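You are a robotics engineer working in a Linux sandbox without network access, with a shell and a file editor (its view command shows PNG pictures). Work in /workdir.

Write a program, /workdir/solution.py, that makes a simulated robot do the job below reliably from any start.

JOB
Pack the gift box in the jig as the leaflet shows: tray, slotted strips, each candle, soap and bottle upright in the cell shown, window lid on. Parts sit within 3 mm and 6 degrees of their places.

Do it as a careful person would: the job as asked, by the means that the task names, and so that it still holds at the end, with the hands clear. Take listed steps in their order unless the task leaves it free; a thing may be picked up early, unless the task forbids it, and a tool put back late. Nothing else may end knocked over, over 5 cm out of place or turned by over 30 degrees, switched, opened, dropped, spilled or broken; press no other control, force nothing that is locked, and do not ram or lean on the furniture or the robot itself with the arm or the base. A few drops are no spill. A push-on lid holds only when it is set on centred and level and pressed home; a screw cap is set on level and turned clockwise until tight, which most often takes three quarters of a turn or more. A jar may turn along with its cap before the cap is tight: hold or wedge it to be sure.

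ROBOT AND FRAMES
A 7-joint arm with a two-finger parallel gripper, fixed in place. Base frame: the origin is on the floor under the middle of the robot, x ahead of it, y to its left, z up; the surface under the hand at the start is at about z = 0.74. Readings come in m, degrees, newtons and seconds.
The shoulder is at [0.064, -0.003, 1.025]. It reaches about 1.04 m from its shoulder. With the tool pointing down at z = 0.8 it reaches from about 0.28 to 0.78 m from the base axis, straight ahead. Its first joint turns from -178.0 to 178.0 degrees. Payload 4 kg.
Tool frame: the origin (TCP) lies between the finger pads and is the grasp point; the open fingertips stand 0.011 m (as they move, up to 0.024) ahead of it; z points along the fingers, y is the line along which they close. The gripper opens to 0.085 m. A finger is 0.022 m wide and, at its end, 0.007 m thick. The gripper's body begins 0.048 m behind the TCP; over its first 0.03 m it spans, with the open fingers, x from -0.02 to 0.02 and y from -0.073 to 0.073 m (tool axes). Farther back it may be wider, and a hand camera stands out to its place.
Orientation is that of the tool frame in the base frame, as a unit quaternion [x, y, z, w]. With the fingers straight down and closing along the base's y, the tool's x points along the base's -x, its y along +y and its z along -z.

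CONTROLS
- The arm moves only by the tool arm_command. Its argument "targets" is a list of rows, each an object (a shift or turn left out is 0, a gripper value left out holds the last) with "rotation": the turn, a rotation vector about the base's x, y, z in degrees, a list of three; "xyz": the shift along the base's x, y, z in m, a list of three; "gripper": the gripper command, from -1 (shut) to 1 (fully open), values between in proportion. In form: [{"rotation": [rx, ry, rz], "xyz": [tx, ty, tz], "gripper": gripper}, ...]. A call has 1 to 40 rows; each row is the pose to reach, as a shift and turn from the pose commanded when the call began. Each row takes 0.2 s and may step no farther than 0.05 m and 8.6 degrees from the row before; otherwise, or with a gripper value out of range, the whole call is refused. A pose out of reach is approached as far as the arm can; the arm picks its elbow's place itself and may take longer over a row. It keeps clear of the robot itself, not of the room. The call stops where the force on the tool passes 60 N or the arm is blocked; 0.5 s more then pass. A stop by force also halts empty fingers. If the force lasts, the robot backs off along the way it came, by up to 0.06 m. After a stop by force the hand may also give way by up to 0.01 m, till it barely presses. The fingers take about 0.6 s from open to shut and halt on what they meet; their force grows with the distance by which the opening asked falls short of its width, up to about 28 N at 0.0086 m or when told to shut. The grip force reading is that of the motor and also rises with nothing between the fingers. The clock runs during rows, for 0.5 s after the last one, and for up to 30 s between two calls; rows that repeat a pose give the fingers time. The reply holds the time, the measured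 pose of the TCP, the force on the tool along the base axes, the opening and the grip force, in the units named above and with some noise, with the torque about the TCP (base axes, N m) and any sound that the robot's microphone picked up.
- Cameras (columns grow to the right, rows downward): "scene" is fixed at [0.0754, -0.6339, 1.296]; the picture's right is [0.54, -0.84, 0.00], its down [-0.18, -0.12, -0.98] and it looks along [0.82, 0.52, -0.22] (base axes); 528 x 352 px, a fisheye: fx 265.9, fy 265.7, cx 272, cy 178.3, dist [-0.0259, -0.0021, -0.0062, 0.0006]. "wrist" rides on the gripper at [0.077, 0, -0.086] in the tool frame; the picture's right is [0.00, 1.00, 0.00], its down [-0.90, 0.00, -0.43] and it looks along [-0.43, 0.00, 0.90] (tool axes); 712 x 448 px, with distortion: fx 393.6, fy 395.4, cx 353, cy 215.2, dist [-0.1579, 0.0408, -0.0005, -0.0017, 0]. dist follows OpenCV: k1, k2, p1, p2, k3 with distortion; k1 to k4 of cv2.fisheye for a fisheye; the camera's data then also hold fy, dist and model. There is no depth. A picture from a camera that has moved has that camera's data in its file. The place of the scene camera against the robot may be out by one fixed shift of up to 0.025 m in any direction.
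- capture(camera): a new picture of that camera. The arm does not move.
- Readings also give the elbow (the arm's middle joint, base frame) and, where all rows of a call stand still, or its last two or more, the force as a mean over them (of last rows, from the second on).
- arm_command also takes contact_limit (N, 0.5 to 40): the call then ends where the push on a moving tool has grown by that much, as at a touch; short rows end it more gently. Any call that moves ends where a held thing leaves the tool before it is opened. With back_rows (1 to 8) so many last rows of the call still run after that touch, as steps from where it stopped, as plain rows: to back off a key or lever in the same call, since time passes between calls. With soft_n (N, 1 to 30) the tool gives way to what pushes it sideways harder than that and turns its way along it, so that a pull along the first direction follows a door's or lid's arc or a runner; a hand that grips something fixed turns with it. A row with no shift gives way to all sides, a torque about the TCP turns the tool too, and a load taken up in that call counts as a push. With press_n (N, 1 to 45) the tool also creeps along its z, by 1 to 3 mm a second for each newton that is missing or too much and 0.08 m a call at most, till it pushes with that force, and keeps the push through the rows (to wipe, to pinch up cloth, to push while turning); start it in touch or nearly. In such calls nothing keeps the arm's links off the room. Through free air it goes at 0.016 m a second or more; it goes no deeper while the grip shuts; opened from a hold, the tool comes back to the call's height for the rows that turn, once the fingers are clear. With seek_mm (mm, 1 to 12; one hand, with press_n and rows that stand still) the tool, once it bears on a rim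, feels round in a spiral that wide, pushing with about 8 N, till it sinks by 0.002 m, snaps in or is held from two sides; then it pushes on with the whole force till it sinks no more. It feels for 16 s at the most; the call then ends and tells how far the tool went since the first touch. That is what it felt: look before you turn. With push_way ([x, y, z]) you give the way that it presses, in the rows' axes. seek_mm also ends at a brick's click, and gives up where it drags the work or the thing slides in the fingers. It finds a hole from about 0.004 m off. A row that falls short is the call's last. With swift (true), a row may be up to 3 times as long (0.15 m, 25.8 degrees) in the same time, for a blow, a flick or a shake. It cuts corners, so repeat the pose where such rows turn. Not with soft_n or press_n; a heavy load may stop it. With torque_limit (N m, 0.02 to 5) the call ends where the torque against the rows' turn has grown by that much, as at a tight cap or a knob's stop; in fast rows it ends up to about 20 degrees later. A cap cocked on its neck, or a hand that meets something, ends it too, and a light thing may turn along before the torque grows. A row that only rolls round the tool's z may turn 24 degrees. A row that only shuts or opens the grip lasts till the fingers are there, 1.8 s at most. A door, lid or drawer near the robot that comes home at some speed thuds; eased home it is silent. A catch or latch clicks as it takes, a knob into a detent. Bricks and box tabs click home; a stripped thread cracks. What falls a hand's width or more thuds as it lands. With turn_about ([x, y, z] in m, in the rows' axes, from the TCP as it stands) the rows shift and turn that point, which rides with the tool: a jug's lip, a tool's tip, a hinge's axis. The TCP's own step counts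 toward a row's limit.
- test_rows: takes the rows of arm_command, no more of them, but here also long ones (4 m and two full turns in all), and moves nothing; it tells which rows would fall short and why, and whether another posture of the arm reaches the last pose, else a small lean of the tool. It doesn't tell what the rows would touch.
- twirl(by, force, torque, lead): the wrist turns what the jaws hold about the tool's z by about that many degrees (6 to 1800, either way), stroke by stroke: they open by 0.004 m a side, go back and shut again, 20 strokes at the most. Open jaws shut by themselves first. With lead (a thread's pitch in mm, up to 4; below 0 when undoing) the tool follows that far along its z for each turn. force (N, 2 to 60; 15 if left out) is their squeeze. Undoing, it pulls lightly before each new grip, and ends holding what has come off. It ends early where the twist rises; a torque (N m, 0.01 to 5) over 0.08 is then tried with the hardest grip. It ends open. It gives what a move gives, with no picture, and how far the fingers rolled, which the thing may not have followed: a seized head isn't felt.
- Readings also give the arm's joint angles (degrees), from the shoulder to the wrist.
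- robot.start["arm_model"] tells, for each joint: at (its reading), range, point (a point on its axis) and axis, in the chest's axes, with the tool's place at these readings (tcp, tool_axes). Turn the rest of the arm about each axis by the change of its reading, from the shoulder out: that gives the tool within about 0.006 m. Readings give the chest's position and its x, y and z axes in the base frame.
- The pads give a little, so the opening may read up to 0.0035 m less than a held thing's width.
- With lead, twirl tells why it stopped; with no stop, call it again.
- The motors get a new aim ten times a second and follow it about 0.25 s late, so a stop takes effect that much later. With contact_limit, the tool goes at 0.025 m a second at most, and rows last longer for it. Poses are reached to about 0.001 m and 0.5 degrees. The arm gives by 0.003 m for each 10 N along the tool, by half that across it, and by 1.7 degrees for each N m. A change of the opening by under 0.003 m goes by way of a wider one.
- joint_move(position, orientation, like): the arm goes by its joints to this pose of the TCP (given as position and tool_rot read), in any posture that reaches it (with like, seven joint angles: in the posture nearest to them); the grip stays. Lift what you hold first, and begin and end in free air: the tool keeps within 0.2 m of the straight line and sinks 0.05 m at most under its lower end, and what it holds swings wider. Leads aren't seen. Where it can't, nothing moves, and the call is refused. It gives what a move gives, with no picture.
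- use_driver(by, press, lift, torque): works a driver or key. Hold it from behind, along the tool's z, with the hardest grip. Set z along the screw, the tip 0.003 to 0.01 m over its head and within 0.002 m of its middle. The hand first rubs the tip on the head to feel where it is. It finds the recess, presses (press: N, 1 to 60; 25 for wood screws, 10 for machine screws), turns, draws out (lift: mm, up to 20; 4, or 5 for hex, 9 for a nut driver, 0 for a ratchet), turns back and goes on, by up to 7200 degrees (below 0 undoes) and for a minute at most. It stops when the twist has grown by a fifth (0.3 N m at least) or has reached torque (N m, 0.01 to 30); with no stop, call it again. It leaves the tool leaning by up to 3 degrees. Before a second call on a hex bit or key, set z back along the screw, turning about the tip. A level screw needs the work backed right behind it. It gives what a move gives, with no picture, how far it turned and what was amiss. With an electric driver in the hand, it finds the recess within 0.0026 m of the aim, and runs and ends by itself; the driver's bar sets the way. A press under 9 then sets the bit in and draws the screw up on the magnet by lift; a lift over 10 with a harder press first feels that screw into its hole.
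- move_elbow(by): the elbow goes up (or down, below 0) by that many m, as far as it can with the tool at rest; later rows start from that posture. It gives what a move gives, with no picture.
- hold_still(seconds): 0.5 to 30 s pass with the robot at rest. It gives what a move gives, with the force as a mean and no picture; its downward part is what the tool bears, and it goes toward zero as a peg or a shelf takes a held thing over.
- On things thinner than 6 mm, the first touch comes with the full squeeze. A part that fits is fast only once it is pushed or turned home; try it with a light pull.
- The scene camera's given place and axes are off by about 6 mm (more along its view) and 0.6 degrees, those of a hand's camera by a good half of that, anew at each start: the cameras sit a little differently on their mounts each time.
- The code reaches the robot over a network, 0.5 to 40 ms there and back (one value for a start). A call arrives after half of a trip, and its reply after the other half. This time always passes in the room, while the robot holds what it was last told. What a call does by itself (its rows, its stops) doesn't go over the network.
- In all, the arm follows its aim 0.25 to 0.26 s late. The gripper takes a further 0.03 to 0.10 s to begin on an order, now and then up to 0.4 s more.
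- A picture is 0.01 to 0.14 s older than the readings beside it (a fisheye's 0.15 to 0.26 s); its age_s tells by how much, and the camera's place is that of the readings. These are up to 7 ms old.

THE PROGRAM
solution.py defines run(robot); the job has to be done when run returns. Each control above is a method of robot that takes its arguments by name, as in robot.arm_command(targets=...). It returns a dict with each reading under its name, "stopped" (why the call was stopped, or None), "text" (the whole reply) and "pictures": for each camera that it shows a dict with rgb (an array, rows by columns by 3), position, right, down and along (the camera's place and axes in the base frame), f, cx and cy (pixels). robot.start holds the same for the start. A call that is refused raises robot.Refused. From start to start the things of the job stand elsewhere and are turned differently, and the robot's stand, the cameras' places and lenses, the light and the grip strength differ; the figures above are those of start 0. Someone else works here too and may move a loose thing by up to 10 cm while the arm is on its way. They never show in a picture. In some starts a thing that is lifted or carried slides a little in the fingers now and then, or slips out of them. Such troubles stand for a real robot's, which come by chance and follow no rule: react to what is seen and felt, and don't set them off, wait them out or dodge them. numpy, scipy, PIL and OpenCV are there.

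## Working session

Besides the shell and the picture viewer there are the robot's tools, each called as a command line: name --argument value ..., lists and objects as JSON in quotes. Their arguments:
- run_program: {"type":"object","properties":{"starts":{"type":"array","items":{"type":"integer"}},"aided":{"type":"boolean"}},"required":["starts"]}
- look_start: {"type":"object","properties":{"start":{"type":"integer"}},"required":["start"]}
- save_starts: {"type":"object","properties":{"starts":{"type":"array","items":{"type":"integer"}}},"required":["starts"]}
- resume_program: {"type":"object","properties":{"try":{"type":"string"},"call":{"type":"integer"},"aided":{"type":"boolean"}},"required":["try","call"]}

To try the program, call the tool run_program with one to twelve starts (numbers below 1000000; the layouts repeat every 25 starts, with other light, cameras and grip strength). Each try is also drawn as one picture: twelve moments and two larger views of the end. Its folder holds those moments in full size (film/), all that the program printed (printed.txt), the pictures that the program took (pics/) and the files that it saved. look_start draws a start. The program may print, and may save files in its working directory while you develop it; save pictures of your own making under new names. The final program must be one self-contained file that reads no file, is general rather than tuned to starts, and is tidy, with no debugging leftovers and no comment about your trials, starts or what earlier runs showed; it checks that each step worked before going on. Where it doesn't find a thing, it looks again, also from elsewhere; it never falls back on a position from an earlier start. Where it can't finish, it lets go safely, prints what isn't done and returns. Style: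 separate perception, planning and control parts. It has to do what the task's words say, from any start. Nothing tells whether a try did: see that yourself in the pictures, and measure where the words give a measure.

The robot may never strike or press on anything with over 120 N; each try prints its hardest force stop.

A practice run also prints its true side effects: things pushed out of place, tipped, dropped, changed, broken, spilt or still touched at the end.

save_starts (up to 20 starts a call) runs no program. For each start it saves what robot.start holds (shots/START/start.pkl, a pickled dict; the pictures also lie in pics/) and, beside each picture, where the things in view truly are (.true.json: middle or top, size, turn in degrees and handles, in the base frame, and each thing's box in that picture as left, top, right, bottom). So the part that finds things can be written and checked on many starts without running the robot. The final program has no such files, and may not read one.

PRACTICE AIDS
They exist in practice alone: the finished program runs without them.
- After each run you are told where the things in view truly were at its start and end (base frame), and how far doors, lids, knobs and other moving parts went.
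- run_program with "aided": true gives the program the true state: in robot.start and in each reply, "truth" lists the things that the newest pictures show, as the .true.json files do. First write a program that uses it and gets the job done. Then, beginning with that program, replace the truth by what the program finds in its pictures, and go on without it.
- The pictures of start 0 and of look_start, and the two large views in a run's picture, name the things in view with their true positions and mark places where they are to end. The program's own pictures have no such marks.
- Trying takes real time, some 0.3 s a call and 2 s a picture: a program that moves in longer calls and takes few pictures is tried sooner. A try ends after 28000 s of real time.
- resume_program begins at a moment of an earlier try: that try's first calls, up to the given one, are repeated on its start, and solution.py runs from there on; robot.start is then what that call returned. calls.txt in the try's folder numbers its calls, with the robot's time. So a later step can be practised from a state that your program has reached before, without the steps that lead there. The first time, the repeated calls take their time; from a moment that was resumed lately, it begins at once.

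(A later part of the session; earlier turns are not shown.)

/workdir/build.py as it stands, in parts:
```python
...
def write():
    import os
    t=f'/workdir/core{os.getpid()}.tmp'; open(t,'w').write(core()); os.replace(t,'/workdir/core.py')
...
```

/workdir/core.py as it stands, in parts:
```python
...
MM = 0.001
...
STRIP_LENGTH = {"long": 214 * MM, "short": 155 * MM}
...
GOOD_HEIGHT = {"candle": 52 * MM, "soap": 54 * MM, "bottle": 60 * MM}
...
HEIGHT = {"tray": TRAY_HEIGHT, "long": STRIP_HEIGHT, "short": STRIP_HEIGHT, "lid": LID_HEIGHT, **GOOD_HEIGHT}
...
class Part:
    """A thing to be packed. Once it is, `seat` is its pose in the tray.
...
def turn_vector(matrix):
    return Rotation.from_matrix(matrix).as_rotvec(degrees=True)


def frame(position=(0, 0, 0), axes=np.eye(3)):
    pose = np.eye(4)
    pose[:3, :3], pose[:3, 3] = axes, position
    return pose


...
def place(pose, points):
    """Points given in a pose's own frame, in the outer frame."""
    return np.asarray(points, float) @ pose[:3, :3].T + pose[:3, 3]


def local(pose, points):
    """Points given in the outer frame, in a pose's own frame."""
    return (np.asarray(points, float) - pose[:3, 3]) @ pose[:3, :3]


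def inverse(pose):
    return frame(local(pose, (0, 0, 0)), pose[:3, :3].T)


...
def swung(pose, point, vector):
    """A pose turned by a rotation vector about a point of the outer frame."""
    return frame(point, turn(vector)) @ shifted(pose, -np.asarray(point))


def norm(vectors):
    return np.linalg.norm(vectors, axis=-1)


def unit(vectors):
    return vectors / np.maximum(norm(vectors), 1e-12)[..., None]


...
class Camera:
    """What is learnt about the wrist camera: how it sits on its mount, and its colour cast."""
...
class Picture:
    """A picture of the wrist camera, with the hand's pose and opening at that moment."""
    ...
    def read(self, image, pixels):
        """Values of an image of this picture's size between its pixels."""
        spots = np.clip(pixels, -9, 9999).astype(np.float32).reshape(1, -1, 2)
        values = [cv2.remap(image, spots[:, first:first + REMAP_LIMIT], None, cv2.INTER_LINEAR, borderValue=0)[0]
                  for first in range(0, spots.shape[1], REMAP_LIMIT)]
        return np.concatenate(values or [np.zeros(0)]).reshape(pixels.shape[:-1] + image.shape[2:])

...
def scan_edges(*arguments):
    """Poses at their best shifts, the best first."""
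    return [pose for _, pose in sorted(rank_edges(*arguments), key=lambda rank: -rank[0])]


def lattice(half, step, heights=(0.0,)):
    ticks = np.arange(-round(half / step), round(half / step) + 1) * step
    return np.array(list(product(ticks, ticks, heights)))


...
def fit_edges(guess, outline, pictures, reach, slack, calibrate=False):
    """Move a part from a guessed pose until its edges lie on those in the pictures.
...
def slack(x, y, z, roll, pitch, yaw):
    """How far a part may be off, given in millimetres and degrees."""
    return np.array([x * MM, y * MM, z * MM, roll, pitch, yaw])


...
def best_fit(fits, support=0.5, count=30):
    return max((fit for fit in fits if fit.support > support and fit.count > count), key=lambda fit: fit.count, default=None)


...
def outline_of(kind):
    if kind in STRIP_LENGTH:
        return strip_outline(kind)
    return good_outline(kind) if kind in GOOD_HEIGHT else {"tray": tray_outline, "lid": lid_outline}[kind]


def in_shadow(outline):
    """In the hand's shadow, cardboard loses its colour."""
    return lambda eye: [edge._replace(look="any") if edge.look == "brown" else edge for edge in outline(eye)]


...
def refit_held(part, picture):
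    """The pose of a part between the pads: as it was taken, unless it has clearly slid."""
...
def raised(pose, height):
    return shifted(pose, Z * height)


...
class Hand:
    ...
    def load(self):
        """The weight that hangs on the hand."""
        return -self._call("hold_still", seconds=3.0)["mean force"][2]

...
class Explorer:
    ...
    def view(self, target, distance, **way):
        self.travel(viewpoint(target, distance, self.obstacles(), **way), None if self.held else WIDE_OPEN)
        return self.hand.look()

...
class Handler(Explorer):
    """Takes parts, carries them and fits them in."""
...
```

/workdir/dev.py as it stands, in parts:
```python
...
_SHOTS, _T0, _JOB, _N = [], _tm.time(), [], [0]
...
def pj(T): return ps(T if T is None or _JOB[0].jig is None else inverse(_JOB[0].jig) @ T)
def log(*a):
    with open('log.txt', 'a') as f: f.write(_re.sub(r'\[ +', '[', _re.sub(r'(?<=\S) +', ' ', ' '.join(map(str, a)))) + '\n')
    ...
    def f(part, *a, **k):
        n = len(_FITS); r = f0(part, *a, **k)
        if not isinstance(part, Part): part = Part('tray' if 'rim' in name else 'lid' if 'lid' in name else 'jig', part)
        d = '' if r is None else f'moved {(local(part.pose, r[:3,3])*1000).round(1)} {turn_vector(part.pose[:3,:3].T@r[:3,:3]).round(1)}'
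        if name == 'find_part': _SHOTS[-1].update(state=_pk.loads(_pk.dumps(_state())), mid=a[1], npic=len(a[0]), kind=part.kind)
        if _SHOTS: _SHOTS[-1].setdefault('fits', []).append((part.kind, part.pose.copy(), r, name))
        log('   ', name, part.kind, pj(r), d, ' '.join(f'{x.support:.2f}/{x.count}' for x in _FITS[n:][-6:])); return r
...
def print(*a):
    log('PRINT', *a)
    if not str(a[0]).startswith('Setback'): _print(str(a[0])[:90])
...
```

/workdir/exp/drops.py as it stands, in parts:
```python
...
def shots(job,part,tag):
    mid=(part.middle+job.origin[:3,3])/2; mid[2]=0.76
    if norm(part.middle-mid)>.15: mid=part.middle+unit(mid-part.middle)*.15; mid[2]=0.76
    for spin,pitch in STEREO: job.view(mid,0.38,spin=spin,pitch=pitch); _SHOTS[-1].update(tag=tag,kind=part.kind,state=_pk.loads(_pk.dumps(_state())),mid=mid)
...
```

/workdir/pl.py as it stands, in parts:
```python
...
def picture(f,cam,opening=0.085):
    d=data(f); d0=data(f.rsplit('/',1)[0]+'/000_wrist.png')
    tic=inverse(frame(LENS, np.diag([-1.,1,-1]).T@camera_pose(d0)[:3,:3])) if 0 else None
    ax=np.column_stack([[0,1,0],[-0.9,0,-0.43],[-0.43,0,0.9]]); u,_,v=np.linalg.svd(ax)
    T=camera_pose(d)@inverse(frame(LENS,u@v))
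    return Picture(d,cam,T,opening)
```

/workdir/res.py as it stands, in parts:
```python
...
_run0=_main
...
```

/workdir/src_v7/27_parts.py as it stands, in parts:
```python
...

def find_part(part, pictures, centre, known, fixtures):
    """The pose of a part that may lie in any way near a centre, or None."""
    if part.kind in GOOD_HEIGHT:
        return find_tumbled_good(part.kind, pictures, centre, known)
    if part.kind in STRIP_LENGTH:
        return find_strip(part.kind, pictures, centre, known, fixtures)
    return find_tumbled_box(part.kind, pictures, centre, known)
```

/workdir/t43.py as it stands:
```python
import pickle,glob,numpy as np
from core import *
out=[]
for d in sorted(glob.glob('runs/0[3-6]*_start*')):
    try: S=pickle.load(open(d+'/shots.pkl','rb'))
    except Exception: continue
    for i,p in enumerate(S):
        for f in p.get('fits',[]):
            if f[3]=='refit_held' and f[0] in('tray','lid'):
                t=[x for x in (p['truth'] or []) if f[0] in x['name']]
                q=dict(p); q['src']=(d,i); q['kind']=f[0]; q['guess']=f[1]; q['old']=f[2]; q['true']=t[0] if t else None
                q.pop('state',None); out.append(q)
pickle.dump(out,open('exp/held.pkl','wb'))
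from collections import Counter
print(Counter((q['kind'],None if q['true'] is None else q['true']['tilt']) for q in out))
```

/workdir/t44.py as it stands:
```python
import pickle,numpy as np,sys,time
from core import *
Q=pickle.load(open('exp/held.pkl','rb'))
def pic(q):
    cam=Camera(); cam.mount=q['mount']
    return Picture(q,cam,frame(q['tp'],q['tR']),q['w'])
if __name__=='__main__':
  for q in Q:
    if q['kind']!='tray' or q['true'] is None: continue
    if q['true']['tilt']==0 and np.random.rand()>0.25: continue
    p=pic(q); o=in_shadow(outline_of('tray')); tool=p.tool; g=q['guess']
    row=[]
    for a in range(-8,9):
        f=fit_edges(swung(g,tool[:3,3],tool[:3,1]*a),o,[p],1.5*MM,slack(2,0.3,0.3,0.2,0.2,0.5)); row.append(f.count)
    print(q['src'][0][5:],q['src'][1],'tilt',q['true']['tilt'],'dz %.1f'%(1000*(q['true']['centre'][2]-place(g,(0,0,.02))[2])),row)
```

```bash
cd /workdir && for s in 150 154 161 119 102; do echo == $s; grep "INJECT\|SAG\|TROUBLE\|refit_jig" runs/069_start$s/log.txt | cut -c1-110; done
```

```text
== 150
    refit_jig jig [-0.4 -0.6 0. ] yaw -0.01 lean [-0. 0.01] moved [-0.4 -0.6 0. ] [-0. 0. -0.] 1.00/108
INJECT 7.0 [-7.2 -0.9 79.2] yaw 0.40 lean [-0.15 7.63]
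SAG (np.float64(0.006593695836821809), np.float64(6.0001829373431415))
    refit_jig jig [0.2 0.3 0. ] yaw -0.01 lean [0. -0.] moved [0.2 0.3 0. ] [0. -0. -0.] 0.86/80
== 154
    refit_jig jig [-0.4 0.1 0. ] yaw 0.01 lean [0. 0.] moved [-0.4 0.1 0. ] [0. 0. 0.] 1.00/113
INJECT 5.5 [1.5 -4.2 77.1] yaw -0.18 lean [-5.65 -0.16]
SAG (np.float64(0.003685505373573118), np.float64(4.313734010101527))
    refit_jig jig [0.2 0.3 -0. ] yaw -0.04 lean [-0. 0.] moved [0.2 0.3 -0. ] [-0. 0. -0.] 1.00/114
== 161
    refit_jig jig [-0.6 0.2 0. ] yaw 0.03 lean [0. -0.] moved [-0.6 0.2 0. ] [0. -0. 0.] 1.00/117
INJECT 7.0 [5.4 2.7 79.4] yaw -179.81 lean [0.29 -7.38]
SAG (np.float64(0.004619208894596715), np.float64(4.20076568940496))
    refit_jig jig [0.5 -0. -0. ] yaw -0.01 lean [-0. -0.] moved [0.5 -0. -0. ] [-0. -0. -0.] 1.00/102
== 119
    refit_jig jig [-0.3 0. 0. ] yaw 0.00 lean [0. -0.01] moved [-0.3 0. 0. ] [0. -0. 0.] 1.00/116
INJECT 5.5 [4.2 0. 78.6] yaw 179.90 lean [0.24 -5.61]
SAG (np.float64(0.004007598625291862), np.float64(3.6530554394901635))
    refit_jig jig [0.2 0.4 -0. ] yaw -0.02 lean [-0. -0.] moved [0.2 0.4 -0. ] [-0. -0. -0.] 1.00/97
== 102
    refit_jig jig [0.2 0. 0. ] yaw -0.04 lean [-0. 0.01] moved [0.2 0. 0. ] [-0. 0. -0.] 1.00/117
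INJECT 7.0 [-5.1 -1.1 79.7] yaw -0.03 lean [-0.31 7.36]
SAG (np.float64(0.001997115869413782), np.float64(1.8252777692426092))
    refit_jig jig [-0.3 -0.3 0. ] yaw -0.02 lean [0. -0.] moved [-0.3 -0.3 0. ] [0. -0. -0.] 0.86/83
```

```bash
cd /workdir && ls runs/062_start131 | tr '\n' ' '; cat > lidtest.py <<'E'
_ANG = [4.0]
_carry0 = Handler.carry
def _carry(self, goal):
    r = _carry0(self, goal)
    if self.held is self.lid and _ANG:
        a = _ANG.pop(0)
        tool, pose = self.hand.pose, self.hand.pose @ self.in_hand
        self.in_hand = inverse(tool) @ swung(pose, tool[:3, 3], tool[:3, 1] * a); log('INJECT', a, pj(tool @ self.in_hand))
    return r
Handler.carry = _carry
E
python3 res.py 62 131 s24 lidtest.py
```

```text
calls.txt film film.png log.txt pics printed.txt shots.pkl solution.py state_end.pkl state_s01.pkl state_s02.pkl state_s03.pkl state_s04.pkl state_s05.pkl state_s06.pkl state_s07.pkl state_s08.pkl state_s09.pkl state_s10.pkl state_s11.pkl state_s12.pkl state_s13.pkl state_s14.pkl state_s15.pkl state_s16.pkl state_s17.pkl state_s18.pkl state_s19.pkl state_s20.pkl state_s21.pkl state_s22.pkl state_s23.pkl state_s24.pkl state_s25.pkl try 062_start131 call 410
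```

resume_program --try "062_start131" --call 410

```text
start 131: the program ran to its end; ended at 739 s after 72 calls; force stops 0; side effects: none; picture: runs/070_start131/film.png
truly, at the start (base frame, m): kraft tray middle [0.605, 0.27, 0.766], turned -45.0 degrees; long strip middle [0.046, 0.593, 0.762], turned -44.0 degrees; long strip middle [0.069, 0.617, 0.762], turned -44.0 degrees; short strip middle [-0.022, 0.522, 0.762], turned -44.0 degrees; short strip middle [0.0, 0.546, 0.762], turned -44.0 degrees; short strip middle [0.023, 0.569, 0.762], turned -44.0 degrees; green candle middle [0.653, 0.015, 0.766], turned -80.0 degrees; oil bottle middle [0.28, 0.197, 0.77], turned -135.0 degrees; pink soap middle [0.38, 0.137, 0.773], turned -53.0 degrees; green candle middle [0.496, -0.019, 0.772], turned -127.0 degrees; oil bottle middle [0.183, 0.316, 0.77], turned -127.0 degrees; pink soap middle [0.466, 0.346, 0.771], turned 131.0 degrees; green candle middle [0.537, 0.074, 0.772], turned -139.0 degrees; oil bottle middle [0.593, -0.046, 0.77], turned 90.0 degrees; pink soap middle [0.472, 0.508, 0.767], turned 171.0 degrees; green candle middle [0.414, 0.058, 0.772], turned -3.0 degrees
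truly, at the end (base frame, m): kraft tray middle [0.311, 0.438, 0.774], turned -45.0 degrees; long strip middle [0.293, 0.419, 0.776], turned -45.0 degrees; long strip middle [0.33, 0.457, 0.776], turned -45.0 degrees; short strip middle [0.349, 0.4, 0.776], turned -135.0 degrees; short strip middle [0.311, 0.438, 0.776], turned -135.0 degrees; short strip middle [0.274, 0.476, 0.776], turned -135.0 degrees; green candle middle [0.331, 0.343, 0.784], turned -35.0 degrees; oil bottle middle [0.368, 0.456, 0.788], turned -120.0 degrees; pink soap middle [0.294, 0.382, 0.785], turned -62.0 degrees; green candle middle [0.331, 0.419, 0.784], turned -67.0 degrees; oil bottle middle [0.255, 0.493, 0.788], turned -127.0 degrees; pink soap middle [0.294, 0.456, 0.785], turned 144.0 degrees; green candle middle [0.33, 0.494, 0.784], turned -95.0 degrees; oil bottle middle [0.255, 0.417, 0.788], turned 164.0 degrees; pink soap middle [0.293, 0.531, 0.785], turned -174.0 degrees; green candle middle [0.217, 0.455, 0.784], turned 57.0 degrees
The gift box is packed.
```

```bash
cd /workdir; grep -v "travel>\|PIC" runs/070_start131/log.txt | sed 's/pack_lid>//; s/ e\[[^]]*\] [0-9.]*//' | cut -c1-150 | head -60
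```

```text
    refit lid [-364.6 135.2 -4.3] yaw 95.04 lean [-3.01 -2.86] moved [0.3 0.5 -0. ] [-0. 0.4 0. ] 0.93/68 0.96/136
TAKE lid [-364.6 135.2 -4.3] yaw 95.04 lean [-3.01 -2.86] tilt 4 w18/45 lift0 slant27
#415 t646 fetch>take n3 p[-366.5 132.4 101.7] F[-0. 0.4 0.5] M[0.01 -0.03 -0.02] w45.4 
#416 t648 fetch>take>feel n6 p[-366. 131.8 74.3] F[0.4 0.7 0.6] M[0.02 -0. -0.03] w45.4 
#417 t649 fetch>take>settle n1 p[-368.1 132.8 76.6] F[-0.3 -0.2 -0.4] M[0.03 -0.03 -0.02] w45.4 
#418 t650 fetch>take>grip n1 p[-368.5 132.8 76.8] F[-0. -0.1 0.7] M[0.04 0.05 0.02] w18.0 
    refit_held lid [-2.2 1.6 93.9] yaw 0.42 lean [-0.25 -0.13] moved [0. 0. 0.] [0. 0. 0.] 0.17/23 0.17/23 0.29/43
INJECT 4.0 [3.4 1.6 94.6] yaw 0.44 lean [-0.22 -4.13]
#422 t658 lower_onto n3 p[-5.9 0.2 125.4] F[-0.7 -1.1 0.5] M[0.04 0.04 0.01] w18.0 
#423 t658 lower_onto>settle n1 p[-8.1 0.4 124.6] F[1.6 -0.1 2.3] M[0.09 0.13 -0.09] w18.0 
#424 t659 lower_onto>settle n1 p[-7.3 0.7 125.6] F[1.3 0.5 2.1] M[-0.05 0.1 -0.07] w18.0 
#425 t660 lower_onto>settle n1 p[-7.5 1.2 125.8] F[1.3 1.3 3.7] M[0.05 0.13 -0.09] w18.0 
#426 t661 lower_onto>feel n3 p[-9.7 2.1 114.8] F[1.5 0.4 1.9] M[0.02 0.09 -0.02] w18.0 STOP row 3: touch 
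#427 t662 lower_onto>press n4 p[-10. 2.1 111.2] F[3. 0.5 -0.5] M[-0.02 0.15 -0.11] w18.0 
#428 t664 lower_onto>feel n4 p[-8.1 1.7 104.7] F[1.3 0.8 -0. ] M[-0.06 0.19 0.04] w18.0 STOP row 4: touch 
TROUBLE the lid does not go on | pack_lid
PRINT Setback while putting the lid on: the lid does not go on.
#429 t666 recover>back_off>feel n5 p[-8.9 2. 144.2] F[0.2 0.1 0.1] M[-0. -0.03 -0.02] w18.0 
#430 t667 recover>back_off n3 p[-7.8 1.9 185.5] F[-0.2 0.5 0.8] M[-0. -0.03 0.03] w18.0 
#432 t671 recover>put_down n3 p[-301.2 -134. 113.3] F[-0.7 -0.2 0.9] M[0. -0.01 0. ] w18.0 
#433 t673 recover>put_down>feel n8 p[-301.2 -135.9 89.8] F[-0.1 0.3 -0.4] M[0.01 -0.01 0.03] w18.0 STOP row 5: touch 
#434 t674 recover>put_down>release>grip n1 p[-301.2 -135.9 89.7] F[0.4 -1. 0.3] M[-0.02 0.01 0.01] w45.2 
#435 t675 recover>put_down>release n4 p[-301.5 -133.9 165.9] F[0.6 -0.6 0.3] M[-0. 0.01 -0. ] w45.2 
    find_part lid [-297.1 -131.7 -2.2] yaw 46.33 lean [-0.13 -0.22] moved [-1. -0. -11.2] [-0.2 0.1 0. ] 0.89/358 0.93/808 0.36/139 0.40/340 0.89/358 
    find_part lid [-297. -131.7 -2.2] yaw 46.27 lean [-0.12 -0.05] moved [-1. -0.1 -11.2] [-0.1 0.2 -0. ] 0.19/60 0.17/115 0.83/257 0.88/602 0.19/23 0
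    refit_jig jig [-0.2 0.3 0. ] yaw 0.03 lean [0. -0.] moved [-0.2 0.3 0. ] [0. -0. 0.] 0.90/104
    refit tray [-1.6 0.9 0.4] yaw 0.04 lean [-0.62 -0.05] moved [-1.6 0.9 0.4] [-0.6 -0. 0. ] 0.24/22 0.97/172 0.45/122 0.69/188
    refit_jig jig [-0.2 -0.2 -0. ] yaw -0.00 lean [-0. 0.] moved [-0.2 -0.2 -0. ] [-0. 0. -0.] 0.87/94
    refit tray [-1.5 0.9 0.2] yaw 0.04 lean [-0.44 0.05] moved [-1.5 0.9 0.2] [-0.4 0.1 0. ] 0.19/17 0.99/165 0.70/180 0.70/180
    refit_rim tray [-1.2 0.8 -0. ] yaw 0.00 lean [-0.1 -0.05] moved [0.3 -0.2 -0. ] [-0.1 -0. -0. ] 0.88/644 0.88/644
    refit_in_cell soap [-79.7 53.7 4. ] yaw 0.00 lean [-0.1 -0.05] moved [1. -0.1 0.1] [0. 0. -0.] 1.00/65
    refit_in_cell candle [-27.4 53.5 3.7] yaw 0.00 lean [-0.1 -0.05] moved [0.3 -0.3 -0.2] [-0. -0. -0.] 0.83/65
    refit_in_cell bottle [26.2 52.7 3.7] yaw 0.00 lean [-0.1 -0.05] moved [0.9 -1. -0.2] [0. -0. 0.] 0.61/66 0.66/38
    refit_in_cell soap [79. 53. 4.] yaw 0.00 lean [-0.1 -0.05] moved [0.6 -0.8 -0. ] [-0. -0. -0.] 0.97/61
    refit_in_cell bottle [-79.7 -0.5 3.8] yaw 0.00 lean [-0.1 -0.05] moved [1. -1.3 -0.2] [-0. 0. 0.] 0.74/75 0.78/45
    refit_in_cell soap [-25.9 1.1 4.1] yaw 0.00 lean [-0.1 -0.05] moved [1.7 0.3 0.1] [0. -0. -0.] 0.95/76
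    refit_in_cell candle [26.5 1.1 3.8] yaw 0.00 lean [-0.09 -0.05] moved [1.2 0.3 -0.2] [0. -0. -0.] 0.88/67
    refit_in_cell bottle [79.6 -0.5 3.8] yaw 0.00 lean [-0.1 -0.05] moved [1.2 -1.3 -0.3] [-0. -0. 0.] 0.66/71 0.74/43
    refit_in_cell candle [-79.7 -53.5 3.9] yaw 0.00 lean [-0.1 -0.05] moved [0.9 -1.3 -0.1] [0. -0. 0.] 0.91/63
    refit_in_cell bottle [-26.7 -53.9 3.9] yaw 0.00 lean [-0.1 -0.05] moved [1. -1.6 -0.1] [0. -0. 0.] 0.76/82 0.69/40
    refit_in_cell soap [26.1 -51.8 4.2] yaw 0.00 lean [-0.1 -0.05] moved [0.8 0.4 0.1] [0. -0. -0.] 0.95/72
    refit_in_cell candle [80.1 -52.2 3.9] yaw 0.00 lean [-0.09 -0.05] moved [1.8 -0. -0.3] [0. 0. -0.] 0.83/63
    refit lid [-296.6 -131.6 -2. ] yaw -133.67 lean [-0. 0.2] moved [-0.1 -0.2 0.2] [-0.3 -0.1 0.1] 0.77/55 0.91/147
TAKE lid [-296.6 -131.6 -2. ] yaw -133.67 lean [-0. 0.2] tilt 0 w18/45 lift0 slant0
#466 t720 fetch>take n3 p[-295.2 -131.9 102.9] F[0.4 0. 0. ] M[0.01 0.02 0.03] w45.0 
#467 t722 fetch>take>feel n6 p[-293.5 -132.2 75.2] F[-0.1 -0.1 1.1] M[-0.02 -0.03 -0.01] w45.0 
#468 t722 fetch>take>settle n1 p[-296.5 -132. 75.7] F[-0.3 -0.1 0.3] M[-0.01 0.02 -0.01] w45.0 
#469 t723 fetch>take>grip n1 p[-296.5 -132. 75.5] F[0. -0.3 -0.4] M[0.11 -0.01 -0.01] w18.0 
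    refit_held lid [1.3 1.4 93.5] yaw -179.80 lean [0.08 -0.07] moved [0. 0. 0.] [0. 0. 0.] 0.06/6 0.29/30 0.07/7
#472 t728 lower_onto n3 p[-4.2 1.9 124.3] F[-0.4 -0.4 0.4] M[0.04 0.02 0.01] w18.0 
#473 t729 lower_onto>settle n1 p[-1.8 1.3 123. ] F[0.8 -0.5 0. ] M[-0.03 -0.11 0.06] w18.0 
#474 t730 lower_onto>feel n3 p[-1.9 1.3 122.8] F[-0.2 -0.6 -0.1] M[0.01 0.03 -0.02] w18.0 STOP row 2: touch 
#475 t731 lower_onto>press n4 p[-1.9 1.3 116.5] F[-1.1 -0.2 0.2] M[0.07 0.03 -0.03] w18.0 
#476 t732 lower_onto>press n4 p[-3.3 1.9 114.1] F[-0.5 -1.6 0. ] M[0.17 -0.11 0.02] w18.0 
#477 t734 lower_onto>press n4 p[-3.5 1.7 110.3] F[-2.6 -0.6 -1.5] M[0.14 -0.23 0.03] w18.0 
#478 t735 lower_onto>feel n4 p[-1.8 1.6 101.1] F[0.5 -0.9 0. ] M[0.07 -0.06 0.14] w18.0 STOP row 4: touch 
#479 t736 release>grip n1 p[-1.9 1.7 101.1] F[-0.1 -0.2 -0.7] M[0.01 -0.05 0. ] w45.3 
#480 t738 release n4 p[-0.9 0.6 174.4] F[-0.1 -0.1 -0.7] M[-0. -0.01 0. ] w45.3 
    refit_seated_lid lid [-2. 1.5 18.2] yaw -179.97 lean [-0.13 -0.03] moved [0.8 -0.7 -1.8] [0. -0. 0.] 0.70/150
CHECKPOINT s25 482 real 953
```

```bash
cd /workdir && grep -n "^def refit_seated_lid" -A16 src/*.py; sed -i 's/_ANG = \[4.0\]/_ANG = [2.2]/' lidtest.py; cat > lidtruth.py <<'E'
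def go(job):
    _run0(None)
    for x, y in ((0.17, 0.1), (-0.19, 0.1), (-0.24, 0.0)):
        job.view(place(job.jig, (x, y, 0.04)), 0.17)
        t = [t for t in _SHOTS[-1]['truth'] if t['name'] in ('window lid', 'kraft tray')]
        log('TRUTH', [(q['name'], q['centre'], q['yaw'], q['tilt'], q['foot_top_z']) for q in t])
E
python3 res.py 62 131 s24 lidtest.py lidtruth.py
```

```text
src/27_parts.py:66:def refit_seated_lid(goal, pictures):
src/27_parts.py-67-    """The pose of the lid if it shows level and at the height of its goal, or None."""
src/27_parts.py-68-    fit = best_fit([fit_edges(goal, lid_outline, pictures, 4 * MM, slack(3, 3, 1, 0.3, 0.3, 1))], support=0.45)
src/27_parts.py-69-    return None if fit is None else fit.pose
src/27_parts.py-70-
src/27_parts.py-71-
src/27_parts.py-72-def refit_held(part, picture):
src/27_parts.py-73-    """The pose of a part between the pads: as it was taken, unless it has clearly slid."""
src/27_parts.py-74-    outline, tool = in_shadow(outline_of(part.kind)), picture.tool
src/27_parts.py-75-    across = np.abs(part.pose[:3, :3].T @ tool[:3, 1]) > 0.7
src/27_parts.py-76-    loose = slack(*np.where(across, 0.3, 4), 0.2, 0.2, 0.5)
src/27_parts.py-77-    tight = np.minimum(loose, slack(4, 4, 0.3, 0.2, 0.2, 0.5))
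src/27_parts.py-78-    slides = lattice(12 * MM, 2 * MM) @ tool[:3, [0, 2, 1]].T
src/27_parts.py-79-    if part.kind in GOOD_HEIGHT:
src/27_parts.py-80-        loose[5], tight = 0.01, slack(0.3, 0.3, 0.3, 0.2, 0.2, 0.01)
src/27_parts.py-81-    elif part.kind in STRIP_LENGTH:
src/27_parts.py-82-        loose = tight = slack(4, 1, 0.3, 0.02, 0.2, 0.02)
try 062_start131 call 410
```

resume_program --try "062_start131" --call 410 --aided true

```text
start 131: the program ran to its end; ended at 676 s after 28 calls; force stops 0; side effects: none; picture: runs/071_start131/film.png
truly, at the start (base frame, m): kraft tray middle [0.605, 0.27, 0.766], turned -45.0 degrees; long strip middle [0.046, 0.593, 0.762], turned -44.0 degrees; long strip middle [0.069, 0.617, 0.762], turned -44.0 degrees; short strip middle [-0.022, 0.522, 0.762], turned -44.0 degrees; short strip middle [0.0, 0.546, 0.762], turned -44.0 degrees; short strip middle [0.023, 0.569, 0.762], turned -44.0 degrees; green candle middle [0.653, 0.015, 0.766], turned -80.0 degrees; oil bottle middle [0.28, 0.197, 0.77], turned -135.0 degrees; pink soap middle [0.38, 0.137, 0.773], turned -53.0 degrees; green candle middle [0.496, -0.019, 0.772], turned -127.0 degrees; oil bottle middle [0.183, 0.316, 0.77], turned -127.0 degrees; pink soap middle [0.466, 0.346, 0.771], turned 131.0 degrees; green candle middle [0.537, 0.074, 0.772], turned -139.0 degrees; oil bottle middle [0.593, -0.046, 0.77], turned 90.0 degrees; pink soap middle [0.472, 0.508, 0.767], turned 171.0 degrees; green candle middle [0.414, 0.058, 0.772], turned -3.0 degrees
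truly, at the end (base frame, m): kraft tray middle [0.311, 0.438, 0.774], turned -45.0 degrees; long strip middle [0.293, 0.419, 0.776], turned -45.0 degrees; long strip middle [0.33, 0.457, 0.776], turned -45.0 degrees; short strip middle [0.349, 0.4, 0.776], turned -135.0 degrees; short strip middle [0.311, 0.438, 0.776], turned -135.0 degrees; short strip middle [0.274, 0.476, 0.776], turned -135.0 degrees; green candle middle [0.331, 0.343, 0.784], turned -35.0 degrees; oil bottle middle [0.368, 0.455, 0.788], turned -120.0 degrees; pink soap middle [0.294, 0.382, 0.785], turned -62.0 degrees; green candle middle [0.331, 0.418, 0.784], turned -67.0 degrees; oil bottle middle [0.255, 0.493, 0.788], turned -127.0 degrees; pink soap middle [0.294, 0.456, 0.785], turned 144.0 degrees; green candle middle [0.33, 0.494, 0.784], turned -95.0 degrees; oil bottle middle [0.255, 0.417, 0.788], turned 164.0 degrees; pink soap middle [0.293, 0.531, 0.785], turned -174.0 degrees; green candle middle [0.217, 0.455, 0.784], turned 57.0 degrees
The gift box is packed.
```

```bash
cd /workdir; grep -v "travel>\|PIC" runs/071_start131/log.txt | sed 's/pack_lid>//; s/ e\[[^]]*\] [0-9.]*//' | cut -c1-190 | tail -20
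```

```text
#417 t648 fetch>take>settle n1 p[-368.1 133.9 76.5] F[0.2 -0.1 -0.6] M[-0.01 -0.01 -0.02] w45.1 
#418 t650 fetch>take>grip n1 p[-368.7 133.1 77. ] F[0.2 -0.8 0.1] M[0.01 -0.01 0.02] w18.0 
    refit_held lid [-1.5 1.6 93.5] yaw 0.34 lean [-0.2 -0.29] moved [0.8 -0.2 -0. ] [-0.1 -0.1 -0.1] 0.97/129 0.96/128 0.50/52
INJECT 2.2 [1.6 1.6 93.8] yaw 0.34 lean [-0.18 -2.49]
#422 t657 lower_onto n3 p[-6.4 0.1 125.6] F[-0. -0.6 0.2] M[0.02 0.01 -0.01] w18.0 
#423 t658 lower_onto>settle n1 p[-8.1 0.8 125. ] F[0.6 0.6 -0. ] M[-0.02 0.01 -0. ] w18.0 
#424 t659 lower_onto>feel n3 p[-8.1 0.8 124. ] F[-0.7 -0.4 -0.1] M[0.03 -0.01 0. ] w18.0 STOP row 2: touch 
#425 t660 lower_onto>press n4 p[-8.3 1.3 121.6] F[0.6 0.1 -4.1] M[-0.04 0.25 0.03] w18.0 
#426 t662 lower_onto>press n4 p[-5.7 0.8 120.2] F[-0.3 -0.4 0.7] M[-0.04 -0.04 -0.02] w18.0 
#427 t663 lower_onto>press n4 p[-5.9 0.9 114.1] F[-0.5 -0.6 0.2] M[-0.02 0.01 -0. ] w18.0 
#428 t664 lower_onto>feel n4 p[-7. 1.2 98.9] F[-0. 0.3 -1.5] M[0.02 0.12 0.04] w18.0 STOP row 4: touch 
#429 t665 release>grip n1 p[-6.9 1.2 98.9] F[0.4 0.1 -0.3] M[0. 0.03 -0. ] w45.5 
#430 t667 release n4 p[-7.1 1.5 174.3] F[0.7 0.3 0.5] M[-0. -0.03 0. ] w45.5 
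    refit_seated_lid lid [-1. 1.7 18.1] yaw -0.14 lean [-0.09 -0.11] moved [0.4 0.6 -1.8] [-0. -0.1 -0.2] 0.79/169
CHECKPOINT s25 432 real 40
PRINT The gift box is packed.
TRUTH [('kraft tray', [0.311, 0.438, 0.774], -45.0, 0, [0.754, 0.794])]
TRUTH [('kraft tray', [0.311, 0.438, 0.774], -45.0, 0, [0.754, 0.794])]
TRUTH [('kraft tray', [0.311, 0.438, 0.774], -45.0, 0, [0.754, 0.794])]
CHECKPOINT end 438 real 50
```

```bash
cd /workdir && sed -i "s#runs/0\[3-6\]\*_start\*#runs/0[3-7]*_start*#" t43.py && python3 t43.py && cat > t46.py <<'E'
from t44 import *
for q in Q:
    if q['kind']!='lid': continue
    p=pic(q); o=in_shadow(outline_of('lid')); tool=p.tool; g=q['guess']
    t=time.time()
    base=max((fit_edges(g,o,[p],r,slack(4,0.3,0.3,0.2,0.2,0.5)) for r in (1.5*MM,5*MM)),key=lambda f:f.count)
    slides = lattice(12 * MM, 2 * MM) @ tool[:3, [0, 2, 1]].T
    G=scan_edges([swung(g,tool[:3,3],tool[:3,1]*a) for a in range(-10,11,2)],slides,o,[p],MM)
    F=[fit_edges(x,o,[p],2*MM,slack(4,0.3,4,0.2,2,0.5)) for x in G[:3]]
    b=max(F,key=lambda f:f.count)
    ih=lambda T: inverse(g)@T
    d=inverse(g)@b.pose; tcp=local(g,tool[:3,3])
    print(q['src'][0][5:],q['src'][1],'base %.2f/%d'%(base.support,base.count),'best %.2f/%d'%(b.support,b.count),'turn',turn_vector(d[:3,:3]).round(1),'shift at tcp',((place(d,tcp)-tcp)*1000).round(1),'%.1fs'%(time.time()-t))
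E
python3 t46.py
```

```text
Counter({('lid', None): 44, ('tray', 0): 39, ('tray', None): 22, ('tray', 1): 16, ('tray', 3): 4, ('tray', 2): 2, ('tray', 4): 1, ('tray', 5): 1})
030_start0 106 base 0.75/74 best 0.39/38 turn [-0.  -2.9  0.1] shift at tcp [ 5.9  0.1 11.1] 0.1s
030_start3 95 base 0.67/65 best 0.45/45 turn [-0.   2.9 -0.1] shift at tcp [ 0.4  0.  -3.3] 0.1s
030_start4 85 base 0.86/87 best 0.87/87 turn [-0.1 -0.2  0.2] shift at tcp [-0.2  0.   0.5] 0.1s
030_start5 79 base 0.34/38 best 0.86/96 turn [ 0.  -0.2  0.1] shift at tcp [ 0.7 -0.  -4.2] 0.1s
047_start100 92 base 0.75/76 best 0.51/57 turn [ 0.  -0.5  0.3] shift at tcp [-3.7  0.2 -5.7] 0.1s
047_start101 80 base 0.87/89 best 0.80/82 turn [ 0.   0.2 -0. ] shift at tcp [-0.3  0.1 -0.2] 0.1s
047_start102 96 base 0.90/93 best 0.33/35 turn [0.  1.4 0.4] shift at tcp [-2.3 -0.1 -5.3] 0.1s
047_start103 70 base 0.89/92 best 0.49/50 turn [ 0.1 -0.   0.2] shift at tcp [ 7.3  0.1 15.3] 0.1s
047_start104 75 base 0.81/83 best 0.62/65 turn [-0.1  0.4 -0.5] shift at tcp [ 1.  -0.2  0.7] 0.1s
047_start106 96 base 0.90/107 best 0.93/111 turn [ 0.1 -0.2 -0.2] shift at tcp [-0.1 -0.1 -0.2] 0.1s
047_start108 86 base 0.68/69 best 0.64/67 turn [-0.  -0.1  0.3] shift at tcp [-2.5 -0.1 -5.3] 0.1s
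049_start109 83 base 0.88/88 best 0.64/65 turn [ 0.   0.9 -0.1] shift at tcp [-1.8 -0.1 -3.3] 0.1s
049_start110 94 base 0.79/77 best 0.59/55 turn [0.  0.4 0.1] shift at tcp [ 9.7 -0.1 12.6] 0.1s
049_start111 82 base 0.81/96 best 0.92/109 turn [ 0.  -0.9 -0.1] shift at tcp [-1.1  0.2 -1.4] 0.1s
049_start112 78 base 0.74/71 best 0.80/77 turn [ 0.   0.2 -0.2] shift at tcp [ 0.1 -0.3  0.8] 0.1s
049_start113 87 base 0.78/81 best 0.76/79 turn [-0.1  1.  -0.2] shift at tcp [ 0.3 -0.1  0.8] 0.1s
049_start114 79 base 0.69/68 best 0.44/42 turn [-0.   0.3 -0.1] shift at tcp [5.7 0.1 7.7] 0.1s
049_start115 81 base 0.96/98 best 0.96/98 turn [-0.   0.   0.3] shift at tcp [-1.  -0.  -0.2] 0.1s
049_start116 73 base 0.85/83 best 0.90/88 turn [ 0.   0.1 -0.1] shift at tcp [ 0.1  0.1 -0.5] 0.1s
050_start119 154 base 0.85/88 best 0.88/91 turn [0.1 0.2 0.1] shift at tcp [ 0.7 -0.5  0.2] 0.1s
050_start121 135 base 0.96/99 best 0.56/56 turn [ 0.1  0.3 -0. ] shift at tcp [ 9.5 -0.2 13.5] 0.1s
050_start122 117 base 0.92/94 best 0.35/35 turn [-0.  -2.7 -0.1] shift at tcp [ 4.6  0.1 11.9] 0.1s
050_start123 140 base 0.78/73 best 0.82/77 turn [-0.   0.6  0. ] shift at tcp [ 0.3  0.  -0.2] 0.1s
050_start124 120 base 0.80/76 best 0.65/61 turn [ 0.1  0.4 -0. ] shift at tcp [ 8.8 -0.2 12.5] 0.1s
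053_start118 127 base 0.84/84 best 0.41/40 turn [0.  0.9 0.5] shift at tcp [10.4  0.1 13.3] 0.1s
053_start120 113 base 0.97/122 best 0.98/123 turn [ 0.  -0.4 -0.3] shift at tcp [-0.2  0.2  0.5] 0.1s
053_start125 116 base 0.77/79 best 0.39/39 turn [ 0.   1.5 -0.1] shift at tcp [ 7.1 -0.   7.8] 0.1s
053_start126 119 base 0.92/97 best 0.48/51 turn [-0.  -2.6 -0.3] shift at tcp [-1.3 -0.   1.1] 0.1s
053_start127 109 base 0.94/101 best 0.63/67 turn [-0.  -0.9  0.2] shift at tcp [-4.1  0.  -5.1] 0.1s
053_start128 131 base 0.90/92 best 0.93/95 turn [-0.  -0.2 -0.3] shift at tcp [ 0.7  0.1 -0.2] 0.1s
053_start129 138 base 0.78/80 best 0.51/52 turn [ 0.  -2.6 -0.1] shift at tcp [ 6.5 -0.1 11.3] 0.1s
062_start1014 102 base 0.91/91 best 0.47/46 turn [-0.  -2.6 -0.2] shift at tcp [ 5.8 -0.   9.9] 0.1s
062_start1081 114 base 0.97/116 best 0.23/27 turn [-0.  -0.7 -0.3] shift at tcp [-0.5 -0.   4.9] 0.1s
062_start1088 86 base 0.37/37 best 0.60/62 turn [ 0.  1. -0.] shift at tcp [-2.3 -0.1 -6.9] 0.1s
062_start1095 74 base 0.99/148 best 0.45/66 turn [-0.  -0.8  0.2] shift at tcp [-0.9  0.5 -6.8] 0.1s
062_start1101 91 base 0.76/78 best 0.91/93 turn [-0.  -0.4  0. ] shift at tcp [0.3 0.  0.5] 0.1s
062_start1112 79 base 0.85/85 best 0.92/92 turn [ 0.  -0.1  0.1] shift at tcp [0.1 0.1 0.3] 0.1s
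062_start1132 81 base 0.76/78 best 0.55/57 turn [0.  0.1 0.1] shift at tcp [-2.4  0.3 -3.5] 0.1s
062_start131 80 base 0.35/51 best 0.99/148 turn [-0.1 -0.4 -0.2] shift at tcp [ 0.   0.2 -5. ] 0.1s
062_start132 86 base 0.86/89 best 0.57/63 turn [-0.  -0.1  0.1] shift at tcp [-3.1 -0.3 -4. ] 0.1s
062_start136 80 base 0.87/101 best 0.97/112 turn [-0.  -0.7 -0.2] shift at tcp [-0.4  0.3 -1.1] 0.1s
070_start131 1 base 0.18/24 best 0.92/140 turn [-0.1  0.2 -0. ] shift at tcp [ 0.3 -0.  -4.8] 0.1s
070_start131 14 base 0.30/32 best 0.50/57 turn [ 0.   0.5 -0.3] shift at tcp [ 8.3 -0.4 -5. ] 0.1s
071_start131 1 base 0.97/129 best 0.49/51 turn [-0.  -0.4 -0.1] shift at tcp [ 1.9  0.1 16.6] 0.1s
```

```bash
cd /workdir && cat > t47.py <<'E'
from t44 import *
def new(part,picture,n=7):
    outline, tool = in_shadow(outline_of(part.kind)), picture.tool
    across = np.abs(part.pose[:3, :3].T @ tool[:3, 1]) > 0.7
    loose = slack(*np.where(across, 0.3, 4), 0.2, 0.2, 0.5)
    tight = np.minimum(loose, slack(4, 4, 0.3, 0.2, 0.2, 0.5))
    along=unit(np.cross(tool[:3,1],Z))
    guesses = scan_edges([raised(part.pose,-d*MM) for d in range(0,13,2)], np.outer(np.arange(-8,9)*MM,along), outline, [picture], MM)
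    fits = [fit_edges(part.pose, outline, [picture], reach, tight) for reach in (1.5 * MM, 5 * MM)]
    taken = max(fits, key=lambda fit: fit.count)
    F=[fit_edges(guess, outline, [picture], 2 * MM, loose) for guess in guesses[:n]]
    slid = best_fit(F, count=1.3 * taken.count + 3)
    return (slid.pose if slid else taken.pose if taken.support > 0.4 else part.pose), taken, max(F,key=lambda f:f.count), bool(slid)
for q in Q:
    p=pic(q); g=q['guess']
    r,taken,b,slid=new(Part(q['kind'],g),p)
    o=local(g,q['old'][:3,3])*1000; d=local(g,r[:3,3])*1000
    tr='' if q['true'] is None else 'true dz %.1f tilt %d'%(1000*(q['true']['centre'][2]-place(g,(0,0,.02))[2]),q['true']['tilt'])
    if slid or norm(o-d)>1 or taken.support<0.5:
        print(q['kind'],q['src'][0][5:],q['src'][1],'taken %.2f/%d'%(taken.support,taken.count),'best %.2f/%d'%(b.support,b.count),slid,'old',o.round(1),'new',d.round(1),tr)
E
python3 t47.py
```

```text
tray 030_start0 16 taken 0.67/39 best 0.86/56 True old [-1.2  0.2 -0. ] new [ -1.5   0.3 -11.2] true dz 0.6 tilt 0
lid 030_start3 95 taken 0.67/65 best 0.93/91 True old [ 0.1 -0.3 -0.7] new [-0.  -0.3 -1.3] 
lid 030_start5 79 taken 0.34/38 best 0.88/98 True old [ 4.8  0.1 -3.9] new [ 1.   0.  -4.2] 
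tray 031_start12 31 taken 0.82/49 best 0.86/61 False old [-6.4 -0.1  7.8] new [ 0.6  0.1 -0. ] true dz -0.2 tilt 0
tray 032_start16 16 taken 0.78/49 best 0.77/49 False old [-6.9  0.3 14.9] new [-0.4  0.1 -0. ] true dz -0.3 tilt 1
tray 032_start17 31 taken 0.75/40 best 0.96/53 False old [-6.8 -0.4  1.9] new [ 0.2 -0.1 -0. ] true dz 0.5 tilt 1
tray 047_start107 16 taken 0.64/37 best 0.76/54 True old [-0.4 -0.1 -0. ] new [ -0.8  -0.1 -12.8] 
tray 050_start118 24 taken 0.59/38 best 0.63/54 True old [-0.8 -0.3  0. ] new [ -2.3  -0.  -14. ] true dz 1.2 tilt 0
tray 050_start119 25 taken 0.55/33 best 0.90/60 True old [ 0.5  1.3 -5.6] new [ 0.4  1.1 -9.4] true dz 1.2 tilt 2
tray 050_start122 16 taken 0.72/44 best 0.72/62 True old [ 0.4 -0.3 -0. ] new [ -5.   -0.1 -16.4] true dz 0.1 tilt 0
tray 053_start127 18 taken 0.63/34 best 0.76/53 True old [-0.8  0.  -6. ] new [ -1.2  -0.  -10.4] true dz -0.0 tilt 0
tray 062_start1081 16 taken 0.67/38 best 0.79/56 True old [-0.2  0.  -0. ] new [ -0.8  -0.  -11.6] 
lid 062_start1088 86 taken 0.37/37 best 0.94/97 True old [0. 0. 0.] new [-0.7 -0.2 -3.6] 
lid 062_start131 80 taken 0.35/51 best 0.96/145 True old [0. 0. 0.] new [ 0.4 -0.1 -4.7] 
tray 066_start150 34 taken 0.64/39 best 0.83/59 True old [-1.3  0.2 -0. ] new [ -1.5   0.1 -12.1] true dz 0.5 tilt 0
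tray 067_start150 16 taken 0.69/43 best 0.86/63 True old [-0.5  0.2 -0. ] new [ -0.8   0.  -13.1] true dz -0.7 tilt 0
lid 070_start131 1 taken 0.18/24 best 0.99/150 True old [0. 0. 0.] new [ 0.2 -0.2 -5.1] 
lid 070_start131 14 taken 0.30/32 best 0.89/95 True old [0. 0. 0.] new [ 0.7 -0.4 -5.4] 
```

```bash
cd /workdir && cat > t48.py <<'E'
import pickle,glob,numpy as np
from core import *
def pic(q):
    cam=Camera(); cam.mount=q['mount']
    return Picture(q,cam,frame(q['tp'],q['tR']),q['w'])
def new(part,picture,n=7):
    outline, tool = in_shadow(outline_of(part.kind)), picture.tool
    across = np.abs(part.pose[:3, :3].T @ tool[:3, 1]) > 0.7
    loose = slack(*np.where(across, 0.3, 4), 0.2, 0.2, 0.5)
    tight = np.minimum(loose, slack(4, 4, 0.3, 0.2, 0.2, 0.5))
    if part.kind in GOOD_HEIGHT:
        loose[5], tight = 0.01, slack(0.3, 0.3, 0.3, 0.2, 0.2, 0.01)
    along=unit(np.cross(tool[:3,1],Z))
    guesses = scan_edges([raised(part.pose,-d*MM) for d in range(0,13,2)], np.outer(np.arange(-8,9)*MM,along), outline, [picture], MM)
    fits = [fit_edges(part.pose, outline, [picture], reach, tight) for reach in (1.5 * MM, 5 * MM)]
    taken = max(fits, key=lambda fit: fit.count)
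    F=[fit_edges(guess, outline, [picture], 2 * MM, loose) for guess in guesses[:n]]
    slid = best_fit(F, count=1.3 * taken.count + 3)
    tk=taken.pose if taken.support > 0.4 else part.pose
    return (slid.pose if slid else tk), tk
R=[]
for d in sorted(glob.glob('runs/0[4-7]*_start*')):
    try: S=pickle.load(open(d+'/shots.pkl','rb'))
    except Exception: continue
    if 'runs/069' in d: continue
    for i,q in enumerate(S):
        for f in q.get('fits',[]):
            if f[3]=='refit_held' and f[0] in('tray','candle','soap','bottle') and q['truth']:
                g=f[1]; mid=place(g,(0,0,HEIGHT[f[0]]/2))
                t=[x for x in q['truth'] if f[0] in x['name'] and norm(np.array(x['centre'])-mid)<0.02]
                if not t: continue
                p=pic(q); part=Part(f[0],g); a=unit(np.cross(p.tool[:3,1],Z))
                o=refit_held(part,p); n,tk=new(part,p)
                v=lambda x:(round(x@a*1000,1),round(x[2]*1000,1))
                m=lambda T: place(T,(0,0,HEIGHT[f[0]]/2))-mid
                R.append((f[0],d[5:],i,v(np.array(t[0]['centre'])-mid),v(m(o)),v(m(n)),v(m(tk)),t[0]['tilt']))
pickle.dump(R,open('exp/heldres.pkl','wb'))
for k in ('tray','candle','soap','bottle'):
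    A=np.array([r[3:7] for r in R if r[0]==k]); print(k,len(A))
    for j,name in ((1,'old'),(2,'new'),(3,'taken')):
        e=np.abs(A[:,j]-A[:,0]); print('  ',name,'rms',np.sqrt((e**2).mean(0)).round(2),'>2.5mm',(e>2.5).sum(0))
    print('   none rms',np.sqrt((A[:,0]**2).mean(0)).round(2),(np.abs(A[:,0])>2.5).sum(0))
E
time python3 t48.py
```

```text
tray 40
   old rms [0.81 2.22] >2.5mm [1 7]
   new rms [1.22 5.36] >2.5mm [ 2 11]
   taken rms [0.89 1.7 ] >2.5mm [2 5]
   none rms [1.18 1.7 ] [1 5]
candle 87
   old rms [1.04 1.34] >2.5mm [1 4]
   new rms [1.51 2.26] >2.5mm [10 15]
   taken rms [0.95 1.3 ] >2.5mm [1 3]
   none rms [0.96 1.3 ] [1 3]
soap 68
   old rms [0.99 1.43] >2.5mm [0 3]
   new rms [0.98 1.44] >2.5mm [0 1]
   taken rms [1.17 1.78] >2.5mm [3 7]
   none rms [1.29 1.85] [3 8]
bottle 69
   old rms [1.02 1.32] >2.5mm [3 4]
   new rms [0.79 1.07] >2.5mm [1 3]
   taken rms [0.83 1.46] >2.5mm [1 5]
   none rms [0.91 1.55] [1 6]
real	0m31.280s
user	0m29.909s
sys	0m1.203s
```

```bash
cd /workdir && python3 - <<'E'
p='src/27_parts.py'; s=open(p).read()
a=s.index('def refit_held('); b=s.index('def find_part(')
new='''def refit_held(part, picture):
    """The pose of a part between the pads: as it was taken, unless it has clearly slid. The tray shows too little for that."""
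    outline, tool = in_shadow(outline_of(part.kind)), picture.tool
    across = np.abs(part.pose[:3, :3].T @ tool[:3, 1]) > 0.7
    loose = slack(*np.where(across, 0.3, 4), 0.2, 0.2, 0.5)
    tight = np.minimum(loose, slack(4, 4, 0.3, 0.2, 0.2, 0.5))
    depths, slides = range(0, 13, 2) if part.kind == "lid" else [], np.outer(np.arange(-14, 15) * MM, part.pose[:3, 0])
    if part.kind in GOOD_HEIGHT:
        loose[5], tight = 0.01, slack(0.3, 0.3, 0.3, 0.2, 0.2, 0.01)
        depths, slides = [0], lattice(12 * MM, 2 * MM) @ tool[:3, [0, 2, 1]].T
    elif part.kind in STRIP_LENGTH:
        loose = tight = slack(4, 1, 0.3, 0.02, 0.2, 0.02)
        depths = [0]
    guesses = scan_edges([raised(part.pose, -depth * MM) for depth in depths], slides, outline, [picture], MM)
    fits = [fit_edges(part.pose, outline, [picture], reach, tight) for reach in (1.5 * MM, 5 * MM)]
    taken = max(fits, key=lambda fit: fit.count)
    slid = best_fit([fit_edges(guess, outline, [picture], 2 * MM, loose) for guess in guesses], count=1.3 * taken.count + 3)
    return slid.pose if slid else taken.pose if taken.support > 0.4 else part.pose


'''
open(p,'w').write(s[:a]+new+s[b:])
E
python3 build.py && python3 - <<'E'
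from t44 import *
for q in Q:
    p=pic(q); g=q['guess']; r=refit_held(Part(q['kind'],g),p); d=local(g,r[:3,3])*1000
    if norm(d)>2: print(q['kind'],q['src'],d.round(1))
E
sed -i 's/((0.17, 0.1), (-0.19, 0.1), (-0.24, 0.0))/((-0.27, 0.0), (-0.29, 0.05), (-0.31, 0.08), (-0.33, 0.1))/' lidtruth.py; python3 res.py 62 131 s24 lidtest.py lidtruth.py
```

```text
lid ('runs/030_start5', 79) [ 1.   0.  -4.3]
lid ('runs/062_start1088', 86) [-0.7 -0.2 -3.6]
lid ('runs/062_start131', 80) [ 0.4 -0.1 -4.7]
lid ('runs/070_start131', 1) [ 0.2 -0.2 -5.1]
lid ('runs/070_start131', 14) [ 0.7 -0.4 -5.4]
try 062_start131 call 410
```

resume_program --try "062_start131" --call 410 --aided true

```text
start 131: the program ran to its end; ended at 678 s after 31 calls; force stops 0; side effects: none; picture: runs/072_start131/film.png
truly, at the start (base frame, m): kraft tray middle [0.605, 0.27, 0.766], turned -45.0 degrees; long strip middle [0.046, 0.593, 0.762], turned -44.0 degrees; long strip middle [0.069, 0.617, 0.762], turned -44.0 degrees; short strip middle [-0.022, 0.522, 0.762], turned -44.0 degrees; short strip middle [0.0, 0.546, 0.762], turned -44.0 degrees; short strip middle [0.023, 0.569, 0.762], turned -44.0 degrees; green candle middle [0.653, 0.015, 0.766], turned -80.0 degrees; oil bottle middle [0.28, 0.197, 0.77], turned -135.0 degrees; pink soap middle [0.38, 0.137, 0.773], turned -53.0 degrees; green candle middle [0.496, -0.019, 0.772], turned -127.0 degrees; oil bottle middle [0.183, 0.316, 0.77], turned -127.0 degrees; pink soap middle [0.466, 0.346, 0.771], turned 131.0 degrees; green candle middle [0.537, 0.074, 0.772], turned -139.0 degrees; oil bottle middle [0.593, -0.046, 0.77], turned 90.0 degrees; pink soap middle [0.472, 0.508, 0.767], turned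 171.0 degrees; green candle middle [0.414, 0.058, 0.772], turned -3.0 degrees
truly, at the end (base frame, m): kraft tray middle [0.311, 0.438, 0.774], turned -45.0 degrees; short strip middle [0.349, 0.4, 0.776], turned -135.0 degrees; oil bottle middle [0.368, 0.455, 0.788], turned -120.0 degrees; oil bottle middle [0.368, 0.38, 0.788], turned 123.0 degrees; pink soap middle [0.405, 0.418, 0.785], turned -6.0 degrees; window lid middle [0.312, 0.439, 0.807], turned 135.0 degrees; strip board middle [0.089, 0.638, 0.746], turned -44.0 degrees; packing jig middle [0.311, 0.436, 0.753], turned -45.0 degrees; gift box leaflet middle [0.524, 0.682, 0.873], turned -39.0 degrees
The gift box is packed.
```

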